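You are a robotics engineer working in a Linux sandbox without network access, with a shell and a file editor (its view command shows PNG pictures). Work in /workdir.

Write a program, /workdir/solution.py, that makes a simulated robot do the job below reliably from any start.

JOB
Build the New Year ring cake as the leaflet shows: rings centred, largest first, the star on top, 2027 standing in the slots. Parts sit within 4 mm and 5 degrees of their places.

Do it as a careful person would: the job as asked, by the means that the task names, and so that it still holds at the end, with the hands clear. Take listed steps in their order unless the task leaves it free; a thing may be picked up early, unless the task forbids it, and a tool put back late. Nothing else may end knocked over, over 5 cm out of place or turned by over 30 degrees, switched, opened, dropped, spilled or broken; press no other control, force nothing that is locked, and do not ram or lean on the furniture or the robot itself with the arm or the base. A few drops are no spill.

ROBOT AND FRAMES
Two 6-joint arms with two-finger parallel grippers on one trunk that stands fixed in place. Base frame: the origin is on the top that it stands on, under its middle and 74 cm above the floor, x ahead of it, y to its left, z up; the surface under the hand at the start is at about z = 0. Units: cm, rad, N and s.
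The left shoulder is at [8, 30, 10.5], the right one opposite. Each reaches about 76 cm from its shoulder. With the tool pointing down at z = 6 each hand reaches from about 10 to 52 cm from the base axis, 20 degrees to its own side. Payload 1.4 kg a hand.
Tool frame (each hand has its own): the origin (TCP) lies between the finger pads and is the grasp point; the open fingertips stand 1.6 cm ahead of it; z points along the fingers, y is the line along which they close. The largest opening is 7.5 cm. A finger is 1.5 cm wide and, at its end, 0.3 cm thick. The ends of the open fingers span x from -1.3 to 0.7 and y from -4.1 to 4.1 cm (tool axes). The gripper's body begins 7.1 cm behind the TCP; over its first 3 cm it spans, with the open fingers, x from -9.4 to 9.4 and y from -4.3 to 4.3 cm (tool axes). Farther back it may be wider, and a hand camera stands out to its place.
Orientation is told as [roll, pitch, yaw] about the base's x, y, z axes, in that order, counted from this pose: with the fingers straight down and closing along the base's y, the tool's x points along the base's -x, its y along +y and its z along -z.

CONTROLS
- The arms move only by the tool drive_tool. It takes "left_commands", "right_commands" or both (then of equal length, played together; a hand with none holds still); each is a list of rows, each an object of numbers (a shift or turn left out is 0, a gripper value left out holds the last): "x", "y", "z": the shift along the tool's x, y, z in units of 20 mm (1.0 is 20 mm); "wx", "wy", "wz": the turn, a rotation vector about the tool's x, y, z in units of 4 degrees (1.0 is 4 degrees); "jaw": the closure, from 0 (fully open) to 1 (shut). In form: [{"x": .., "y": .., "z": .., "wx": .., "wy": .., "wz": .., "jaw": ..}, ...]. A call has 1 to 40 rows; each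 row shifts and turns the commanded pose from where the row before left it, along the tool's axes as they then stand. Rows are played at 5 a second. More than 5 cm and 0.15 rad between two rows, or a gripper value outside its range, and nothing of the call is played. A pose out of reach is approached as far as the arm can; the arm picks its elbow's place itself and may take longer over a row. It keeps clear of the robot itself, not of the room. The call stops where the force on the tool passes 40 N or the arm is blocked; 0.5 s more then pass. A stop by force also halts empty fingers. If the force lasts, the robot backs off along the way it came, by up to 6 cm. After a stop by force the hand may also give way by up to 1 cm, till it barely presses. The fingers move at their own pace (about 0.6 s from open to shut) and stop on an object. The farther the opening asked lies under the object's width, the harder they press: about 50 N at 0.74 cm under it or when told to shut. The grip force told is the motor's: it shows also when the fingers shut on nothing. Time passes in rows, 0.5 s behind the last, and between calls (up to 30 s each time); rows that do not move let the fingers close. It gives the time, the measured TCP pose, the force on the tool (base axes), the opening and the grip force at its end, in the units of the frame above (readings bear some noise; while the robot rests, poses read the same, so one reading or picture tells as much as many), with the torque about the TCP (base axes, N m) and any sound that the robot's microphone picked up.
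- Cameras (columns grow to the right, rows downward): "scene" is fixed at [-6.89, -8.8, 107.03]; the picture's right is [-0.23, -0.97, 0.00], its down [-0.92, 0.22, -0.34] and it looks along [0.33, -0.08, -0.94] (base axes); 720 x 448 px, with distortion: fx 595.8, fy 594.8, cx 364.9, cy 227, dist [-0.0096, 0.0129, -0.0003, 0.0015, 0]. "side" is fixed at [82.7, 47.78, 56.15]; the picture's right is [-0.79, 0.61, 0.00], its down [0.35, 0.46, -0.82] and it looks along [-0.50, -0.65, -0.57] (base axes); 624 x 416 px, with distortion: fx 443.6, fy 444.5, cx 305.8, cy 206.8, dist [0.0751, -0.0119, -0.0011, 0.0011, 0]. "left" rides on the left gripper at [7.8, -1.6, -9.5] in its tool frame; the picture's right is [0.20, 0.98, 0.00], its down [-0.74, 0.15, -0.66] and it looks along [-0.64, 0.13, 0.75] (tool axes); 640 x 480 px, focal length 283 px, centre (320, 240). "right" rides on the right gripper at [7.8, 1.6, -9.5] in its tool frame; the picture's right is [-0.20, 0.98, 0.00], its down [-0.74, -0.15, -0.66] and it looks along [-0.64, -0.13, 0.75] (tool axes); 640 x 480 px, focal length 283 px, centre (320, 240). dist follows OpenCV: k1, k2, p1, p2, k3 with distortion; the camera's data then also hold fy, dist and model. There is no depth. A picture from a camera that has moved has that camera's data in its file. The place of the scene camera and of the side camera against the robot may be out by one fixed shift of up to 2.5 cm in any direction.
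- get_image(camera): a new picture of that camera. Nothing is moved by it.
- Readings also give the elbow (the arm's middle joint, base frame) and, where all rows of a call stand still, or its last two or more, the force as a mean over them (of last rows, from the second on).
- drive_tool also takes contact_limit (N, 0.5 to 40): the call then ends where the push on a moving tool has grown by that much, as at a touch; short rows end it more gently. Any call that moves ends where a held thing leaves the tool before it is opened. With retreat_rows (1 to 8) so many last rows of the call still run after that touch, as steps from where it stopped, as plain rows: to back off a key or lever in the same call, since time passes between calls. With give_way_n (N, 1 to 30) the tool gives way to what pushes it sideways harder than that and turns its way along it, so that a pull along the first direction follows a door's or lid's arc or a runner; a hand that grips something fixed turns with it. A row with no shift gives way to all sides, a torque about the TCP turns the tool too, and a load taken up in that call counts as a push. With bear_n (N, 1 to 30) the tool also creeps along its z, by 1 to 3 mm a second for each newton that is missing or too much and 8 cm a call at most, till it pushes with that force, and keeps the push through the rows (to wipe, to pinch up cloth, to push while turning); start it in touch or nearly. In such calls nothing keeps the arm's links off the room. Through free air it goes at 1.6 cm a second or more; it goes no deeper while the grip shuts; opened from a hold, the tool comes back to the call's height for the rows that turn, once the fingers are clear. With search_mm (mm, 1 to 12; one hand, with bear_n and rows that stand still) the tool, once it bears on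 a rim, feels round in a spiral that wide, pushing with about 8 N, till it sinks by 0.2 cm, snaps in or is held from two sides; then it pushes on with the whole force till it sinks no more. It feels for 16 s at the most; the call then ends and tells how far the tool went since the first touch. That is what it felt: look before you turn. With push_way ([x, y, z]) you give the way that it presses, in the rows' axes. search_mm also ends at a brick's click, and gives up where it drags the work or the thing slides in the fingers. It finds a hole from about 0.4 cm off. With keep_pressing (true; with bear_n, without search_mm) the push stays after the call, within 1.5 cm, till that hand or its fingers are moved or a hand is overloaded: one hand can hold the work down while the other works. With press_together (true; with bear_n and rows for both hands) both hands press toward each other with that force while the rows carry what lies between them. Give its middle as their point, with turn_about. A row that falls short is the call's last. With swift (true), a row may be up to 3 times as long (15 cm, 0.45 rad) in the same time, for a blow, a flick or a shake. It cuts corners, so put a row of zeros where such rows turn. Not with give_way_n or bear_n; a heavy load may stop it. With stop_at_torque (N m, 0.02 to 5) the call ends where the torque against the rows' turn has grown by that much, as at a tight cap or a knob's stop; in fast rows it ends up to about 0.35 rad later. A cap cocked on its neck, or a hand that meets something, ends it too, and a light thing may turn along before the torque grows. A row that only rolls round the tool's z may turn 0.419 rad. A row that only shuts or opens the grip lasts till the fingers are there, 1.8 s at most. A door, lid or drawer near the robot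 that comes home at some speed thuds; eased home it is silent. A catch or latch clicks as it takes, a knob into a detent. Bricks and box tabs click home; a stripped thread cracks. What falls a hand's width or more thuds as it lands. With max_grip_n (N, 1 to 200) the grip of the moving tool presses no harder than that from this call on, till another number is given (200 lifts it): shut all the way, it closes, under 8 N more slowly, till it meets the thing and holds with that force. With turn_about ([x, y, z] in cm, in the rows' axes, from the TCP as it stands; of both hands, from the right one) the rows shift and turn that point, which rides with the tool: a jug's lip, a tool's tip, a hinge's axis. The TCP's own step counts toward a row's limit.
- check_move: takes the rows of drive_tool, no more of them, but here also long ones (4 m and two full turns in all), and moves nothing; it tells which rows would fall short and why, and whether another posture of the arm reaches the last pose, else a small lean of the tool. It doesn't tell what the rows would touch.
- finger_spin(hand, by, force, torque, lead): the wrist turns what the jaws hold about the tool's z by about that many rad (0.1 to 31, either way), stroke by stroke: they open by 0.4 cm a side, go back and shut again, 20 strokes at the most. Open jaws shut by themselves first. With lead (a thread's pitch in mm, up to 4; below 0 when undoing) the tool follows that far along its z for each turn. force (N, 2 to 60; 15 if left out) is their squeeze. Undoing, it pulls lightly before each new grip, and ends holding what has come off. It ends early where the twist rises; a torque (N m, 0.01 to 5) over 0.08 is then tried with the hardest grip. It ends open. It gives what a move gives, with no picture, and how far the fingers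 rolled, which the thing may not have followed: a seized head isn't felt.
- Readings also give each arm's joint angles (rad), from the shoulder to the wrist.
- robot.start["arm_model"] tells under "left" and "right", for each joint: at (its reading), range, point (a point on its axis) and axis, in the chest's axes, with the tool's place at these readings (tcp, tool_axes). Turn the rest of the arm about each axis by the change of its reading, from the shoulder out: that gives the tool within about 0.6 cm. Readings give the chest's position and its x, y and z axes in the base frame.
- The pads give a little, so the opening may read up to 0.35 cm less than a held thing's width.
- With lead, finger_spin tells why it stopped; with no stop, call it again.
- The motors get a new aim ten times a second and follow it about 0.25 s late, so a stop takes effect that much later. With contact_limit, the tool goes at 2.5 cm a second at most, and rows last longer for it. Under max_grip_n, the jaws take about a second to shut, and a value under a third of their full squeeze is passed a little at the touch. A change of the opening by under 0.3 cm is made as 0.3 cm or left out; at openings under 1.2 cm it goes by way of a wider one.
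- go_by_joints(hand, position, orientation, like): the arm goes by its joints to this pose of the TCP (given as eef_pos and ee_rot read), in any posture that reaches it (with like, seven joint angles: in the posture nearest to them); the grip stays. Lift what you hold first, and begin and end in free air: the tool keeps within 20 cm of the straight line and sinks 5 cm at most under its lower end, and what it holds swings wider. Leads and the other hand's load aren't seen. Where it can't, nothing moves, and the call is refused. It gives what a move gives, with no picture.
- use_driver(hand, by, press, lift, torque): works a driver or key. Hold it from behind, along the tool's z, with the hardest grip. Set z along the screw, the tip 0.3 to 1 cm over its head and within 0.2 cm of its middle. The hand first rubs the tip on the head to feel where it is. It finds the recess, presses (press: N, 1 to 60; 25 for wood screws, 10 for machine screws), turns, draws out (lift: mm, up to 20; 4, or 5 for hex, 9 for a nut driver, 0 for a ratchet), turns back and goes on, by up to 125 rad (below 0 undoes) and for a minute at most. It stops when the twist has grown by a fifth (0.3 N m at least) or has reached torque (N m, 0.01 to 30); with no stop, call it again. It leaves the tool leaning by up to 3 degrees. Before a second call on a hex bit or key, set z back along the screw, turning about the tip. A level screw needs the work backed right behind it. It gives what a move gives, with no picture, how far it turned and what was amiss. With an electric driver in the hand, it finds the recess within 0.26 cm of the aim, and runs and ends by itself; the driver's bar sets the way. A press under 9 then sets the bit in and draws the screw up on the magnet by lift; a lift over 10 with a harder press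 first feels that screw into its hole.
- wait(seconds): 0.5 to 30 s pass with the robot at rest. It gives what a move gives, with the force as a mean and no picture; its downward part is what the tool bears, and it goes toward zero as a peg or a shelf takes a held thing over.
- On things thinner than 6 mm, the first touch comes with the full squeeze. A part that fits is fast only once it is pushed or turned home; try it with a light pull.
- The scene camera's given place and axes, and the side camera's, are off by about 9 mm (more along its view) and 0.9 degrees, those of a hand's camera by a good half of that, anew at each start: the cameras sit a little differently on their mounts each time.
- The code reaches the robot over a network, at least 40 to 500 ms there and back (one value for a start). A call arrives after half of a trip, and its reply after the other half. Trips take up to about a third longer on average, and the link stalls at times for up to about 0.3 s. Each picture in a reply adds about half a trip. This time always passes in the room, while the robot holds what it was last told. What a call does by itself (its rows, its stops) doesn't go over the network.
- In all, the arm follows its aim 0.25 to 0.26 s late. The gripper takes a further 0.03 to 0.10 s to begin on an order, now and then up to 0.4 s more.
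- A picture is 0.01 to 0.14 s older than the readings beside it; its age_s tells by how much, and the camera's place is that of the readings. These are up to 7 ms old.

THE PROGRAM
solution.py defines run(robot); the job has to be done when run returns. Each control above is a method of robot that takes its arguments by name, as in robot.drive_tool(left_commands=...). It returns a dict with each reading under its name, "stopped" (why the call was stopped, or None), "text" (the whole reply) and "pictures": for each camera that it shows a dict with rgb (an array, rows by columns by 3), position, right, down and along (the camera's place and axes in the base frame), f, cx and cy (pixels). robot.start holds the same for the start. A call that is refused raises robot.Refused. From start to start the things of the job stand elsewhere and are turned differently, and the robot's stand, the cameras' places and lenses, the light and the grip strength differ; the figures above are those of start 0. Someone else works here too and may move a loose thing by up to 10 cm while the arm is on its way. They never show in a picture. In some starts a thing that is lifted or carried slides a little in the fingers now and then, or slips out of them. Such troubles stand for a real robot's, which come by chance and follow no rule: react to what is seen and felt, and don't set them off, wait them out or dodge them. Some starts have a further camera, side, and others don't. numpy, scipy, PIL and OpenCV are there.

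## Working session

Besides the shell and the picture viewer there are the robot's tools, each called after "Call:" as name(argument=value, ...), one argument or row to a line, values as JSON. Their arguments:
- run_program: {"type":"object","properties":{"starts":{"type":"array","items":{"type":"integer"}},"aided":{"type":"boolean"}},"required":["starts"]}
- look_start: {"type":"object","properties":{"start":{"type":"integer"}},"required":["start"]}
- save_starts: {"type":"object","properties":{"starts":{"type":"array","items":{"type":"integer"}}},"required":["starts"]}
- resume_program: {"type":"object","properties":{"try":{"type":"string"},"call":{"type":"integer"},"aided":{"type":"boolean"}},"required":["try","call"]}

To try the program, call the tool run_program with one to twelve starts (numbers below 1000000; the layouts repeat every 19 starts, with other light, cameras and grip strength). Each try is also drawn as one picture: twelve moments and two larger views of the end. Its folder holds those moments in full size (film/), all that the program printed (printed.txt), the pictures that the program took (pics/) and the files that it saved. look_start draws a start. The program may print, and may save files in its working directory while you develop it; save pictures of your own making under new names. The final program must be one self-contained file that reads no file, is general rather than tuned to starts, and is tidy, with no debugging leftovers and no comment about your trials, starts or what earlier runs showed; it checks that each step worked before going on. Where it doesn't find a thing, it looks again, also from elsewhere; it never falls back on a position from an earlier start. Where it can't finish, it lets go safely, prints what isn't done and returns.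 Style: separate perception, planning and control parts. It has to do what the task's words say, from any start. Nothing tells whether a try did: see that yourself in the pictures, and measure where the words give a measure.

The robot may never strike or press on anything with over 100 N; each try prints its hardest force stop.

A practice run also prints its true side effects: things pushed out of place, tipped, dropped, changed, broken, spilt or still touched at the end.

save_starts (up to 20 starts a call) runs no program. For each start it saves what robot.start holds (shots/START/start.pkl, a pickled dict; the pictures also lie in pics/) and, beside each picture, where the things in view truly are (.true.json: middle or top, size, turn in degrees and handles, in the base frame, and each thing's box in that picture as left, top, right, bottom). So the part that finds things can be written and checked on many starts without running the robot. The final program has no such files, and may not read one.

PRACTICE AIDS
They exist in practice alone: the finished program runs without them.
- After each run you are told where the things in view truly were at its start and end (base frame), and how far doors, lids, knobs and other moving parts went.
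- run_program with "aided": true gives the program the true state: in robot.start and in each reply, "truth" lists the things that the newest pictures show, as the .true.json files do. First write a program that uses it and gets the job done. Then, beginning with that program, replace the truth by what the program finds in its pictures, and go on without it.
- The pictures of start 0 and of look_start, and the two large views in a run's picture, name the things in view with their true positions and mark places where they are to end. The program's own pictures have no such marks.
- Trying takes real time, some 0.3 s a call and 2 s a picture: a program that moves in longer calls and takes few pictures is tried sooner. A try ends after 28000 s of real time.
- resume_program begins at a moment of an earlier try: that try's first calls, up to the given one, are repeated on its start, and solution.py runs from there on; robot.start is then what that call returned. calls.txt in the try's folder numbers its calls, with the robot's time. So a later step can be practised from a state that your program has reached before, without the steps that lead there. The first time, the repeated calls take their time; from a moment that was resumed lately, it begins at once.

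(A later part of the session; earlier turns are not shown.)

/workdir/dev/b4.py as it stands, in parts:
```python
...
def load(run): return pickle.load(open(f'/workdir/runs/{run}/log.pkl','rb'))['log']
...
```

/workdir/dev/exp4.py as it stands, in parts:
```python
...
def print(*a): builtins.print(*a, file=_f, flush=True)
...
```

```bash
cd /workdir && ls dev && cat dev/t8.py dev/t14.py dev/t_common.py dev/b2.py dev/b4.py dev/ed.py
```

```text
a1.py
a10.py
a2.py
a3.py
a4.py
a5.py
a6.py
a7.py
a8.py
a9.py
arm0.py
b1.py
b10.py
b11.py
b12.py
b13.py
b14.py
b15.py
b16.py
b17.py
b18.py
b2.py
b3.py
b4.py
b5.py
b6.py
b7.py
b8.py
b9.py
build.sh
c1.py
c2.py
cal1.pkl
crop.py
ed.py
exp1.py
exp2.py
exp3.py
exp4.py
finger.pkl
kin.py
lib.py
mont.py
s16.pkl
show.py
t1.py
t10.py
t11.py
t12.py
t13.py
t14.py
t2.py
t3.py
t4.py
t5.py
t6.py
t7.py
t8.py
t9.py
t_common.py
trace.txt
vis0.py
def main(robot):
    L, a, board, parts = prelude(robot)
    c0 = origin(parts[0].goal(board))
    def tp(p): t = LAST['truth'][p.i]; return '%s T%d z%.1f' % (np.array(t['centre'][:2]) - c0[:2], t['tilt'], t['centre'][2] - .7)
    def V(tag):
        v = View(snap(a, tag, part=p.i), a.calibration.camera(a.readings)); v.hide_hand(a.tool, a.opening); return v
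    for i, p in enumerate(parts[:10]):
        p.pose = shift(*LAST['truth'][p.i]['centre'][:2], .4)
        t = plan_transfer(a, p, p.goal(board), surround(board, parts, p)); G, A, B = t.grasp, t.start, t.goal
        tr('ring', i, 'cost %.1f pitch %.1f swing %d' % (t.cost, tilt_of(G @ FINGERS_DOWN), np.degrees(p.swing)), 'yaws', np.degrees([yaw_of(A), yaw_of(B), yaw_of(G @ FINGERS_DOWN)]))
        if not np.isfinite(t.cost): break
        a.travel(plan_route(a, a.solve(standing_back(A @ G)), surround(board, parts), p.opening), opening=p.opening)
        f = fit_ring(V('before'), p, around(A), [1, 1, .3, .02, .02]); A[:3, 3] = origin(f.pose)
        a.line(lifted(A @ G, 2.0)); a.settle(lifted(A @ G, 2.0), .15)
        f2 = fit_ring(V('near'), p, around(A), [.3, .3, .2, .02, .02]); A[:3, 3] = origin(f2.pose); T = A @ G
        tr('    seen', '%.2f %.2f' % (f.share, f2.share), f.values[:3], f2.values[:3])
        a.line(T, learn=False); a.settle(T, .12, 2)
        def st(tag, *x): tr('   ', tag, '%.2f/%-2.0f' % (a.opening, LAST['right_grip_force']), tp(p), '| lower', tp(parts[i - 1]) if i else '', *x)
        def held(tag):
            f, P = measure_held_ring(V(tag), p, a.tool @ inverse(G))
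            st(tag, '| fit %.2f/%d s %.2f roll %.0f' % (f.share, f.count, SQUASH + f.values[6], np.degrees(f.values[3])), 'err', apply(P, .7 * UP) - LAST['truth'][p.i]['centre'])
            v = f.values; pinch = shift(0, -p.lever, .7)
            flat = inverse(pinch @ upright(*v[:3], v[5]) @ inverse(pinch)) @ G
            return inverse(P) @ a.tool, flat, SQUASH + v[6]
        try:
            a.set_opening(0, max_grip_n=p.squeeze); a.note(robot.wait(seconds=1.5))
            g, flat, s = held('shut'); A = a.tool @ inverse(flat)
            sh = np.linspace(0, 1, 7)[1:]
            if p.swing: a.travel(list(a.solve(A @ p.swung(sh, s) @ flat)), speed=2.0)
            a.line(lifted(A @ p.swung(1, s) @ flat)); g, flat, s = held('up')
            def d(): return (p.middle + .6 - p.far_side(s) - .4) if i and p.swing else 0
            over = lifted(B @ shift(0, d(), 0) @ p.swung(1, s) @ g, 2)
            load = np.c_[apply(inverse(g), p.spheres[:, :3]), p.spheres[:, 3]]
            a.travel(plan_route(a, a.solve(over), surround(board, parts, p), 1.2, load), speed=2.5); g, flat, s = held('over')
            if p.swing:
                sh = np.linspace(1, 0, 7)
                a.travel(list(a.solve(lifted(B @ shift(0, d(), 0) @ p.swung(sh, s) @ between(flat, g, sh), .1))), speed=1.5); g, flat, s = held('down')
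                h = .1
            else: h = .3; flat = g
            T = lifted(B @ flat, h); a.line(T, learn=False); a.settle(T, .1, 3)
            for k in range(3):
                g, flat, s = held('hover')
                if not p.swing: flat = g
                T = lifted(B @ flat, h)
                if length((origin(T) - origin(a.tool))[:2]) < .1: break
                a.settle(T, .08, 3)
            a.settle(lifted(B @ flat, -.2), .1, 1); held('low')
        except Trouble as e: tr(e); break
        a.set_opening(min(p.width + 1.0, 7.5)); st('open')
        T = a.tool; a.line(lifted(T)); a.line(standing_back(T)); f = fit_ring(V('placed'), p, around(p.goal(board)), [.4, .4, .1, .01, .01])
        p.pose = p.goal(board)
        a.travel(plan_route(a, plan_view(a, origin(p.pose), 13 + 1.3 * p.radius, surround(board, parts)), surround(board, parts), 3.0))
        f2 = fit_ring(V('above'), p, around(p.goal(board)), [.4, .4, .1, .01, .01])
        tr('    checks %.2f %s %.2f %s' % (f.share, origin(f.pose) - origin(p.pose), f2.share, origin(f2.pose) - origin(p.pose)))
        tr('   stack', ' | '.join(tp(q) for q in parts[:i + 1]))
def main(robot):
    L, a, board, parts = prelude(robot)
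    room0 = surround(board, parts)
    def room(skip=None):
        r = surround(board, parts, skip); r.patch = room0.patch; return r
    def tp(p): t = LAST['truth'][p.i]; return '%s T%d Y%d z%.2f' % (np.array(t['centre'][:2]) - origin(goal)[:2], t['tilt'], t['yaw'] + 90, t['foot_top_z'][0])
    def st(tag): tr('   ', tag, '%.2f/%-2.0f' % (a.opening, LAST['right_grip_force']), tp(p), np.array(LAST['right_ft_force']))
    def V(tag): snap(a, tag, part=p.i, goal=goal, board=board, pose=p.pose); st(tag)
    for k, p in enumerate(parts[10:]):
        goal = p.goal(board) if k else p.pose
        a.travel(plan_route(a, plan_view(a, apply(p.pose, 3 * UP), 18, room()), room(), 7.5), opening=7.5); V('view')
        grips = p.grips(); p.grips = lambda: [grips[(0, 0, 1, 1, 0)[k]]]
        t = plan_transfer([a], p, goal @ p.symmetries, room(p)); G, A, B = t.grasp, t.start, t.goal
        tr(p.name, 'cost %.1f pitch %.1f width %.1f' % (t.cost, tilt_of(G @ FINGERS_DOWN), t.grip.width))
        if not np.isfinite(t.cost): continue
        T = A @ G
        a.travel(plan_route(a, a.solve(standing_back(T)), room(), t.grip.opening), opening=t.grip.opening); V('before')
        a.line(lifted(T)); a.settle(lifted(T), .1); V('near')
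        a.line(T, learn=False); a.settle(T, .1, 2); V('at')
        try:
            a.set_opening(0, max_grip_n=12); st('shut'); a.note(robot.wait(seconds=1)); V('shut')
            g = inverse(A) @ a.tool
            a.line(lifted(a.tool, 3.0)); V('up')
            load = np.c_[apply(inverse(g), p.spheres[:, :3]), p.spheres[:, 3]]
            T = B @ g
            a.travel(plan_route(a, a.solve(lifted(T, 3.0)), room(p), t.grip.width, load), speed=2.5); V('over')
            a.line(lifted(T, 1.3)); a.settle(lifted(T, 1.3), .05); V('hover')
            a.line(lifted(T, 0.0), speed=.5, learn=False); V('low')
            a.settle(lifted(T, -0.1), .05, 1); V('low')
        except Trouble as e: tr(e)
        a.set_opening(t.grip.opening, max_grip_n=200); st('open')
        T = a.tool; a.line(lifted(T)); a.line(standing_back(T)); p.pose = B; V('placed')
    goal = board
    a.travel(plan_route(a, plan_view(a, apply(board, (-10, 0, 3)), 22, room()), room(), 7.5), opening=7.5); V('end')
import pickle, builtins
np.set_printoptions(precision=2, suppress=True, linewidth=170)
def set_truth(table, tt):
    twos = [t for t in tt if 'two' in t['name']]
    for p in table.parts:
        if isinstance(p, Ring): t = [t for t in tt if 'ring' in t['name'] and abs(t['size'][0] - 2 * p.radius) < .3][0]
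        elif isinstance(p, Star): t = [t for t in tt if 'star' in t['name']][0]
        elif p.digit == '2': t = twos.pop(0)
        else: t = [t for t in tt if {'0': 'zero', '7': 'seven'}[p.digit] in t['name']][0]
        p.pose = upright(*t['centre'][:2], t['foot_top_z'][0], np.radians(t['yaw'] + 90)); p.i = tt.index(t); p.lost = False
    B = [t for t in tt if 'board' in t['name']][0]
    table.board = upright(*B['centre'][:2], 0, np.radians(B['yaw'] + 90))
from lib import *
exec(open('t_common.py').read())
import time,json,glob,sys
def truth(s):
    T={}
    for f in glob.glob(f'../shots/{s}/pics/*.true.json'):
        for t in json.load(open(f))['things']: T[(t['name'],tuple(t['centre']),tuple(t['size']))]=t
    return list(T.values())
class Rb: pass
def setup(s):
    r=Rb();r.start=pickle.load(open(f'../shots/{s}/start.pkl','rb'))
    A=[Arm(r,'right'),Arm(r,'left')];A[0].start_up_cost=0
    T=Table([a.foot for a in A]);set_truth(T,truth(s));T.map_ground();T.map_trays()
    return A,T
if __name__=='__main__':
  for s in map(int,sys.argv[1:]) if sys.argv[1:] else range(19):
    A,T=setup(s);out=[];t0=time.time()
    def place(p):
      for k in range(2):
        t=plan_move(A,T,p);t.arm.start_up_cost=0
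        pit=np.arctan2(t.grasp[2,0],-t.grasp[2,2])
        out.append('%s%s%.0f%s%+d'%(getattr(p,'digit','')+':'*hasattr(p,'digit'),t.arm.side[0] if t.arm.side=='left' else '',t.cost,'/' if isinstance(p,Ring) else 'F' if t.grip.width<1 else 'E',round(10*pit)))
        out[-1]+='~'*round(tilt_of(t.stance)/.06);p.pose=t.goal
        if length(origin(t.goal)-origin(p.goal(T.board)))<.1: break
        out[-1]+='>'
    for p in T.parts[:11]: place(p)
    for p,slot in plan_figures(A,T): p.slot=slot;place(p)
    print('%2d %2.0fs'%(s,time.time()-t0),' '.join(out),flush=True)
from lib import *
import pickle
from mont import mont
np.set_printoptions(precision=2,suppress=True,linewidth=170)
def view_of(e):
    v=View(e['pic'],e['cam']);v.hide_hand(e['tool'],e['opening']);return v
def load(run): return pickle.load(open(f'/workdir/runs/{run}/log.pkl','rb'))['log']
def ring_of(t): return Ring(int(round((16-t['size'][0])/1.2)))
def draw(v,model,pose,im=None,k=2,col=None):
    if im is None: im=cv2.resize(v.rgb[:,:,::-1].astype('u1'),None,fx=k,fy=k,interpolation=cv2.INTER_CUBIC)
    o=outline_in(v,model,pose)
    if len(o.points)==0: return im
    px,n=o.seen_in(v,pose);d,f=model.edges(v,pose,o,px,n,2);ok=f&(np.abs(d)<2*model.roughness)
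    for p,s in zip(px,ok):
        cv2.circle(im,tuple(((p+.5)*k-.5).round().astype(int).tolist()),1,col or ((0,255,0) if s else (255,0,255)),-1)
    return im
def edit(path, *pairs):
    path='/workdir/'+path
    s=open(path).read()
    for a,b in pairs:
        assert s.count(a)>=1, (path,a)
        s=s.replace(a,b)
    open(path,'w').write(s)
def cut(path,a,b,new):
    path='/workdir/'+path
    s=open(path).read();i=s.index(a);j=s.index(b,i) if b else len(s)
    open(path,'w').write(s[:i]+new+s[j:])
```

```bash
cd /workdir && cat shots/5/*scene*.true.json 2>/dev/null | head -c 3500; ls shots/5 shots/5/pics; ls runs | tail -5; ls runs/023_start5
```

```text
shots/5:
pics
start.pkl

shots/5/pics:
000_left.json
000_left.png
000_left.true.json
000_right.json
000_right.png
000_right.true.json
000_scene.json
000_scene.png
000_scene.true.json
000_side.json
000_side.png
000_side.true.json
020_start14
021_start14
022_start14
023_start16
023_start5
calls.txt
film
film.png
log.pkl
pics
printed.txt
solution.py
trace.txt
```

```bash
cd /workdir && python3 -c "
import json
d=json.load(open('shots/5/pics/000_scene.true.json'))
print(d.keys())
for t in d['things']: print(t)
print({k:v for k,v in d.items() if k!='things'})
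"; cat runs/023_start5/solution.py | sed -n '/^import pickle/,$p' | head -90
```

```text
dict_keys(['time_s', 'things'])
{'name': 'slate cake board', 'centre': [41.5, -21.0, 1.0], 'size': [22.0, 25.0, 1.9], 'yaw': -90.0, 'tilt': 0, 'foot_top_z': [0.0, 1.9], 'box': [323, 140, 413, 238]}
{'name': 'almond ring', 'centre': [29.1, 12.5, 1.1], 'size': [16.0, 16.0, 1.4], 'yaw': -88.0, 'tilt': 0, 'foot_top_z': [0.4, 1.8], 'box': [211, 216, 276, 279]}
{'name': 'almond ring', 'centre': [41.9, -58.0, 1.1], 'size': [14.8, 14.8, 1.4], 'yaw': -96.0, 'tilt': 0, 'foot_top_z': [0.4, 1.8], 'box': [482, 143, 540, 198]}
{'name': 'almond ring', 'centre': [45.8, 1.5, 1.1], 'size': [13.6, 13.6, 1.4], 'yaw': -88.0, 'tilt': 0, 'foot_top_z': [0.4, 1.8], 'box': [255, 154, 308, 205]}
{'name': 'almond ring', 'centre': [29.8, -44.1, 1.1], 'size': [12.4, 12.4, 1.4], 'yaw': -96.0, 'tilt': 0, 'foot_top_z': [0.4, 1.8], 'box': [456, 197, 491, 245]}
{'name': 'almond ring', 'centre': [22.8, -58.2, 1.1], 'size': [11.2, 11.2, 1.4], 'yaw': -96.0, 'tilt': 0, 'foot_top_z': [0.4, 1.8], 'box': [502, 220, 548, 263]}
{'name': 'almond ring', 'centre': [48.3, 16.4, 1.1], 'size': [10.0, 10.0, 1.4], 'yaw': -88.0, 'tilt': 0, 'foot_top_z': [0.4, 1.8], 'box': [203, 157, 244, 195]}
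{'name': 'almond ring', 'centre': [29.1, 12.5, 1.1], 'size': [8.8, 8.8, 1.4], 'yaw': -88.0, 'tilt': 0, 'foot_top_z': [0.4, 1.8], 'box': [225, 229, 261, 264]}
{'name': 'almond ring', 'centre': [41.9, -58.0, 1.1], 'size': [7.6, 7.6, 1.4], 'yaw': -96.0, 'tilt': 0, 'foot_top_z': [0.4, 1.8], 'box': [496, 156, 526, 184]}
{'name': 'almond ring', 'centre': [45.8, 1.5, 1.1], 'size': [6.4, 6.4, 1.4], 'yaw': -88.0, 'tilt': 0, 'foot_top_z': [0.4, 1.8], 'box': [269, 167, 294, 192]}
{'name': 'almond ring', 'centre': [29.8, -44.1, 1.1], 'size': [5.2, 5.2, 1.4], 'yaw': -96.0, 'tilt': 0, 'foot_top_z': [0.4, 1.8], 'box': [457, 211, 477, 231]}
{'name': 'chocolate star topper', 'centre': [25.9, -2.6, 3.9], 'size': [4.4, 3.4, 6.9], 'yaw': -88.0, 'tilt': 0, 'foot_top_z': [0.4, 7.3], 'box': [294, 245, 312, 259]}
{'name': 'chocolate figure two', 'centre': [21.8, -18.6, 3.7], 'size': [3.5, 0.8, 5.8], 'yaw': -86.0, 'tilt': 0, 'foot_top_z': [0.8, 6.6], 'box': [362, 256, 376, 265]}
{'name': 'chocolate figure zero', 'centre': [22.5, -30.6, 3.7], 'size': [3.4, 0.8, 5.9], 'yaw': -86.0, 'tilt': 0, 'foot_top_z': [0.8, 6.7], 'box': [409, 250, 415, 257]}
{'name': 'chocolate figure two', 'centre': [22.1, -24.5, 3.7], 'size': [3.5, 0.8, 5.8], 'yaw': -86.0, 'tilt': 0, 'foot_top_z': [0.8, 6.6], 'box': [386, 252, 401, 261]}
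{'name': 'chocolate figure seven', 'centre': [21.4, -12.7, 3.7], 'size': [3.5, 0.8, 5.8], 'yaw': -86.0, 'tilt': 0, 'foot_top_z': [0.8, 6.6], 'box': [339, 259, 353, 269]}
{'time_s': 0.0}
import pickle, builtins
np.set_printoptions(precision=2, suppress=True, linewidth=170)
_f = open('trace.txt', 'w')
def tr(*a): builtins.print(*a, file=_f, flush=True)
LOG = []; FRIC = []; LAST = {}
_note = Arm.note
def note(self, reply):
    _note(self, reply); LAST.update(reply)
Arm.note = note
_follow = Arm.follow
def follow(self, path, opening=None):
    q0, a0 = self.readings, self.aim
    r = _follow(self, path, opening)
    FRIC.append(dict(side=self.side, q0=q0, a0=a0, want=self.calibration.readings(np.asarray(path)), aim=self.aim, q=self.readings, t=LAST['time'], F=LAST[self.side + '_ft_force'], M=LAST[self.side + '_torque'], fr=self.friction))
    return r
Arm.follow = follow
def truth_parts(tt):
    parts = [Ring(i) for i in range(10)] + [Star()] + [Figure(d, i) for i, d in enumerate('2027')]
    twos = [t for t in tt if 'two' in t['name']]
    for p in parts:
        if isinstance(p, Ring): t = [t for t in tt if 'ring' in t['name'] and abs(t['size'][0] - 2 * p.radius) < .3][0]
        elif isinstance(p, Star): t = [t for t in tt if 'star' in t['name']][0]
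        elif p.digit == '2': t = twos.pop(0)
        else: t = [t for t in tt if {'0': 'zero', '7': 'seven'}[p.digit] in t['name']][0]
        p.pose = upright(*t['centre'][:2], t['foot_top_z'][0], np.radians(t['yaw'] + 90)); p.t = t; p.i = tt.index(t)
    B = [t for t in tt if 'board' in t['name']][0]
    return upright(*B['centre'][:2], 0, np.radians(B['yaw'] + 90)), parts
def surround(board, parts, skip=None):
    cols = [c for p in parts if p is not skip for c in p.columns()] + [(0, 0, 5, 200)]
    pts = np.vstack([(circle(12) * r)[:, :2] + (x, y) for x, y, r, _ in cols] + [apply(board, [(12.5, 11, 0), (12.5, -11, 0)])[:, :2], [(-15, 65), (-15, -65), (30, 45), (30, -45)]])
    return Surroundings(np.array(cols), ConvexHull(pts).equations)
def snap(arm, tag, **kw):
    pic = arm.picture()
    LOG.append(dict(tag=tag, side=arm.side, pic=pic, q=arm.readings, cam=arm.calibration.camera(arm.readings), tool=arm.tool, opening=arm.opening, truth=LAST.get('truth'), **kw))
    return pic
def park(arm):
    s = 1 if arm.side == 'left' else -1
    up = raised(arm, arm.joints, 24)
    arm.travel([up, np.array([s * 1.75, -0.2, 1.7, 1.3, np.pi / 2, 0])], speed=4.0)
def calibrate(arm, board, room):
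    shots = []
    for q in plan_calibration(arm, board, room):
        arm.travel(plan_route(arm, q, room, 7.5), speed=4.0)
        shots.append((arm.readings, snap(arm, 'cal')))
    M, sh = measure_mount([p for _, p in shots], arm.side, arm.opening)
    c = arm.calibration = Calibration(arm.foot, M); F = []
    for q, p in shots:
        v = View(p, c.camera(q)); v.hide_hand(c.tool(q), 7.5)
        f = measure_board(v, board, 3 if c.sightings else 7); F.append(round(float(f.share), 2))
        if f.share > .55 and f.count > 70: c.learn(q, board @ inverse(f.pose) @ v.pose, board, f.covariance)
    tr('cal', sh, origin(M), F, c.values[:2], np.degrees(c.values[2:8]))

ARMS = []
def run(robot):
    try: main(robot)
    finally: pickle.dump(dict(log=LOG, fric=FRIC, start=robot.start, cal={a.side: (a.calibration.seen_mount, a.calibration.values) for a in ARMS}), open('log.pkl', 'wb'))
def prelude(robot, both=False):
    L, R = Arm(robot, 'left'), Arm(robot, 'right'); ARMS.extend([L, R])
    board, parts = truth_parts(robot.wait(seconds=0.5)['truth'])
    for a in (L, R):
        a.anchor(raised(a, a.joints, 16)); park(a)
    snap(R, 'park'); LOG[-1]['pic'] = robot.get_image(camera='scene')['pictures']['scene']
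    if both: calibrate(L, board, surround(board, parts)); park(L)
    calibrate(R, board, surround(board, parts))
    return L, R, board, parts
def main(robot):
    L, a, board, parts = prelude(robot)
    room0 = surround(board, parts)
    def room(skip=None):
        r = surround(board, parts, skip); r.patch = room0.patch; return r
    def tp(p): t = LAST['truth'][p.i]; return '%s T%d Y%d z%.2f' % (np.array(t['centre'][:2]) - origin(goal)[:2], t['tilt'], t['yaw'] + 90, t['foot_top_z'][0])
    def st(tag): tr('   ', tag, '%.2f/%-2.0f' % (a.opening, LAST['right_grip_force']), tp(p), np.array(LAST['right_ft_force']))
    def V(tag): snap(a, tag, part=p.i, goal=goal, board=board, pose=p.pose); st(tag)
    for k, p in enumerate(parts[10:]):
        goal = p.goal(board) if k else p.pose
        a.travel(plan_route(a, plan_view(a, apply(p.pose, 3 * UP), 18, room()), room(), 7.5), opening=7.5); V('view')
        grips = p.grips(); p.grips = lambda: [grips[(0, 0, 1, 1, 0)[k]]]
        t = plan_transfer([a], p, goal @ p.symmetries, room(p)); G, A, B = t.grasp, t.start, t.goal
        tr(p.name, 'cost %.1f pitch %.1f width %.1f' % (t.cost, tilt_of(G @ FINGERS_DOWN), t.grip.width))
        if not np.isfinite(t.cost): continue
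        T = A @ G
        a.travel(plan_route(a, a.solve(standing_back(T)), room(), t.grip.opening), opening=t.grip.opening); V('before')
        a.line(lifted(T)); a.settle(lifted(T), .1); V('near')
        a.line(T, learn=False); a.settle(T, .1, 2); V('at')
        try:
            a.set_opening(0, max_grip_n=12); st('shut'); a.note(robot.wait(seconds=1)); V('shut')
            g = inverse(A) @ a.tool
            a.line(lifted(a.tool, 3.0)); V('up')
            load = np.c_[apply(inverse(g), p.spheres[:, :3]), p.spheres[:, 3]]
            T = B @ g
```

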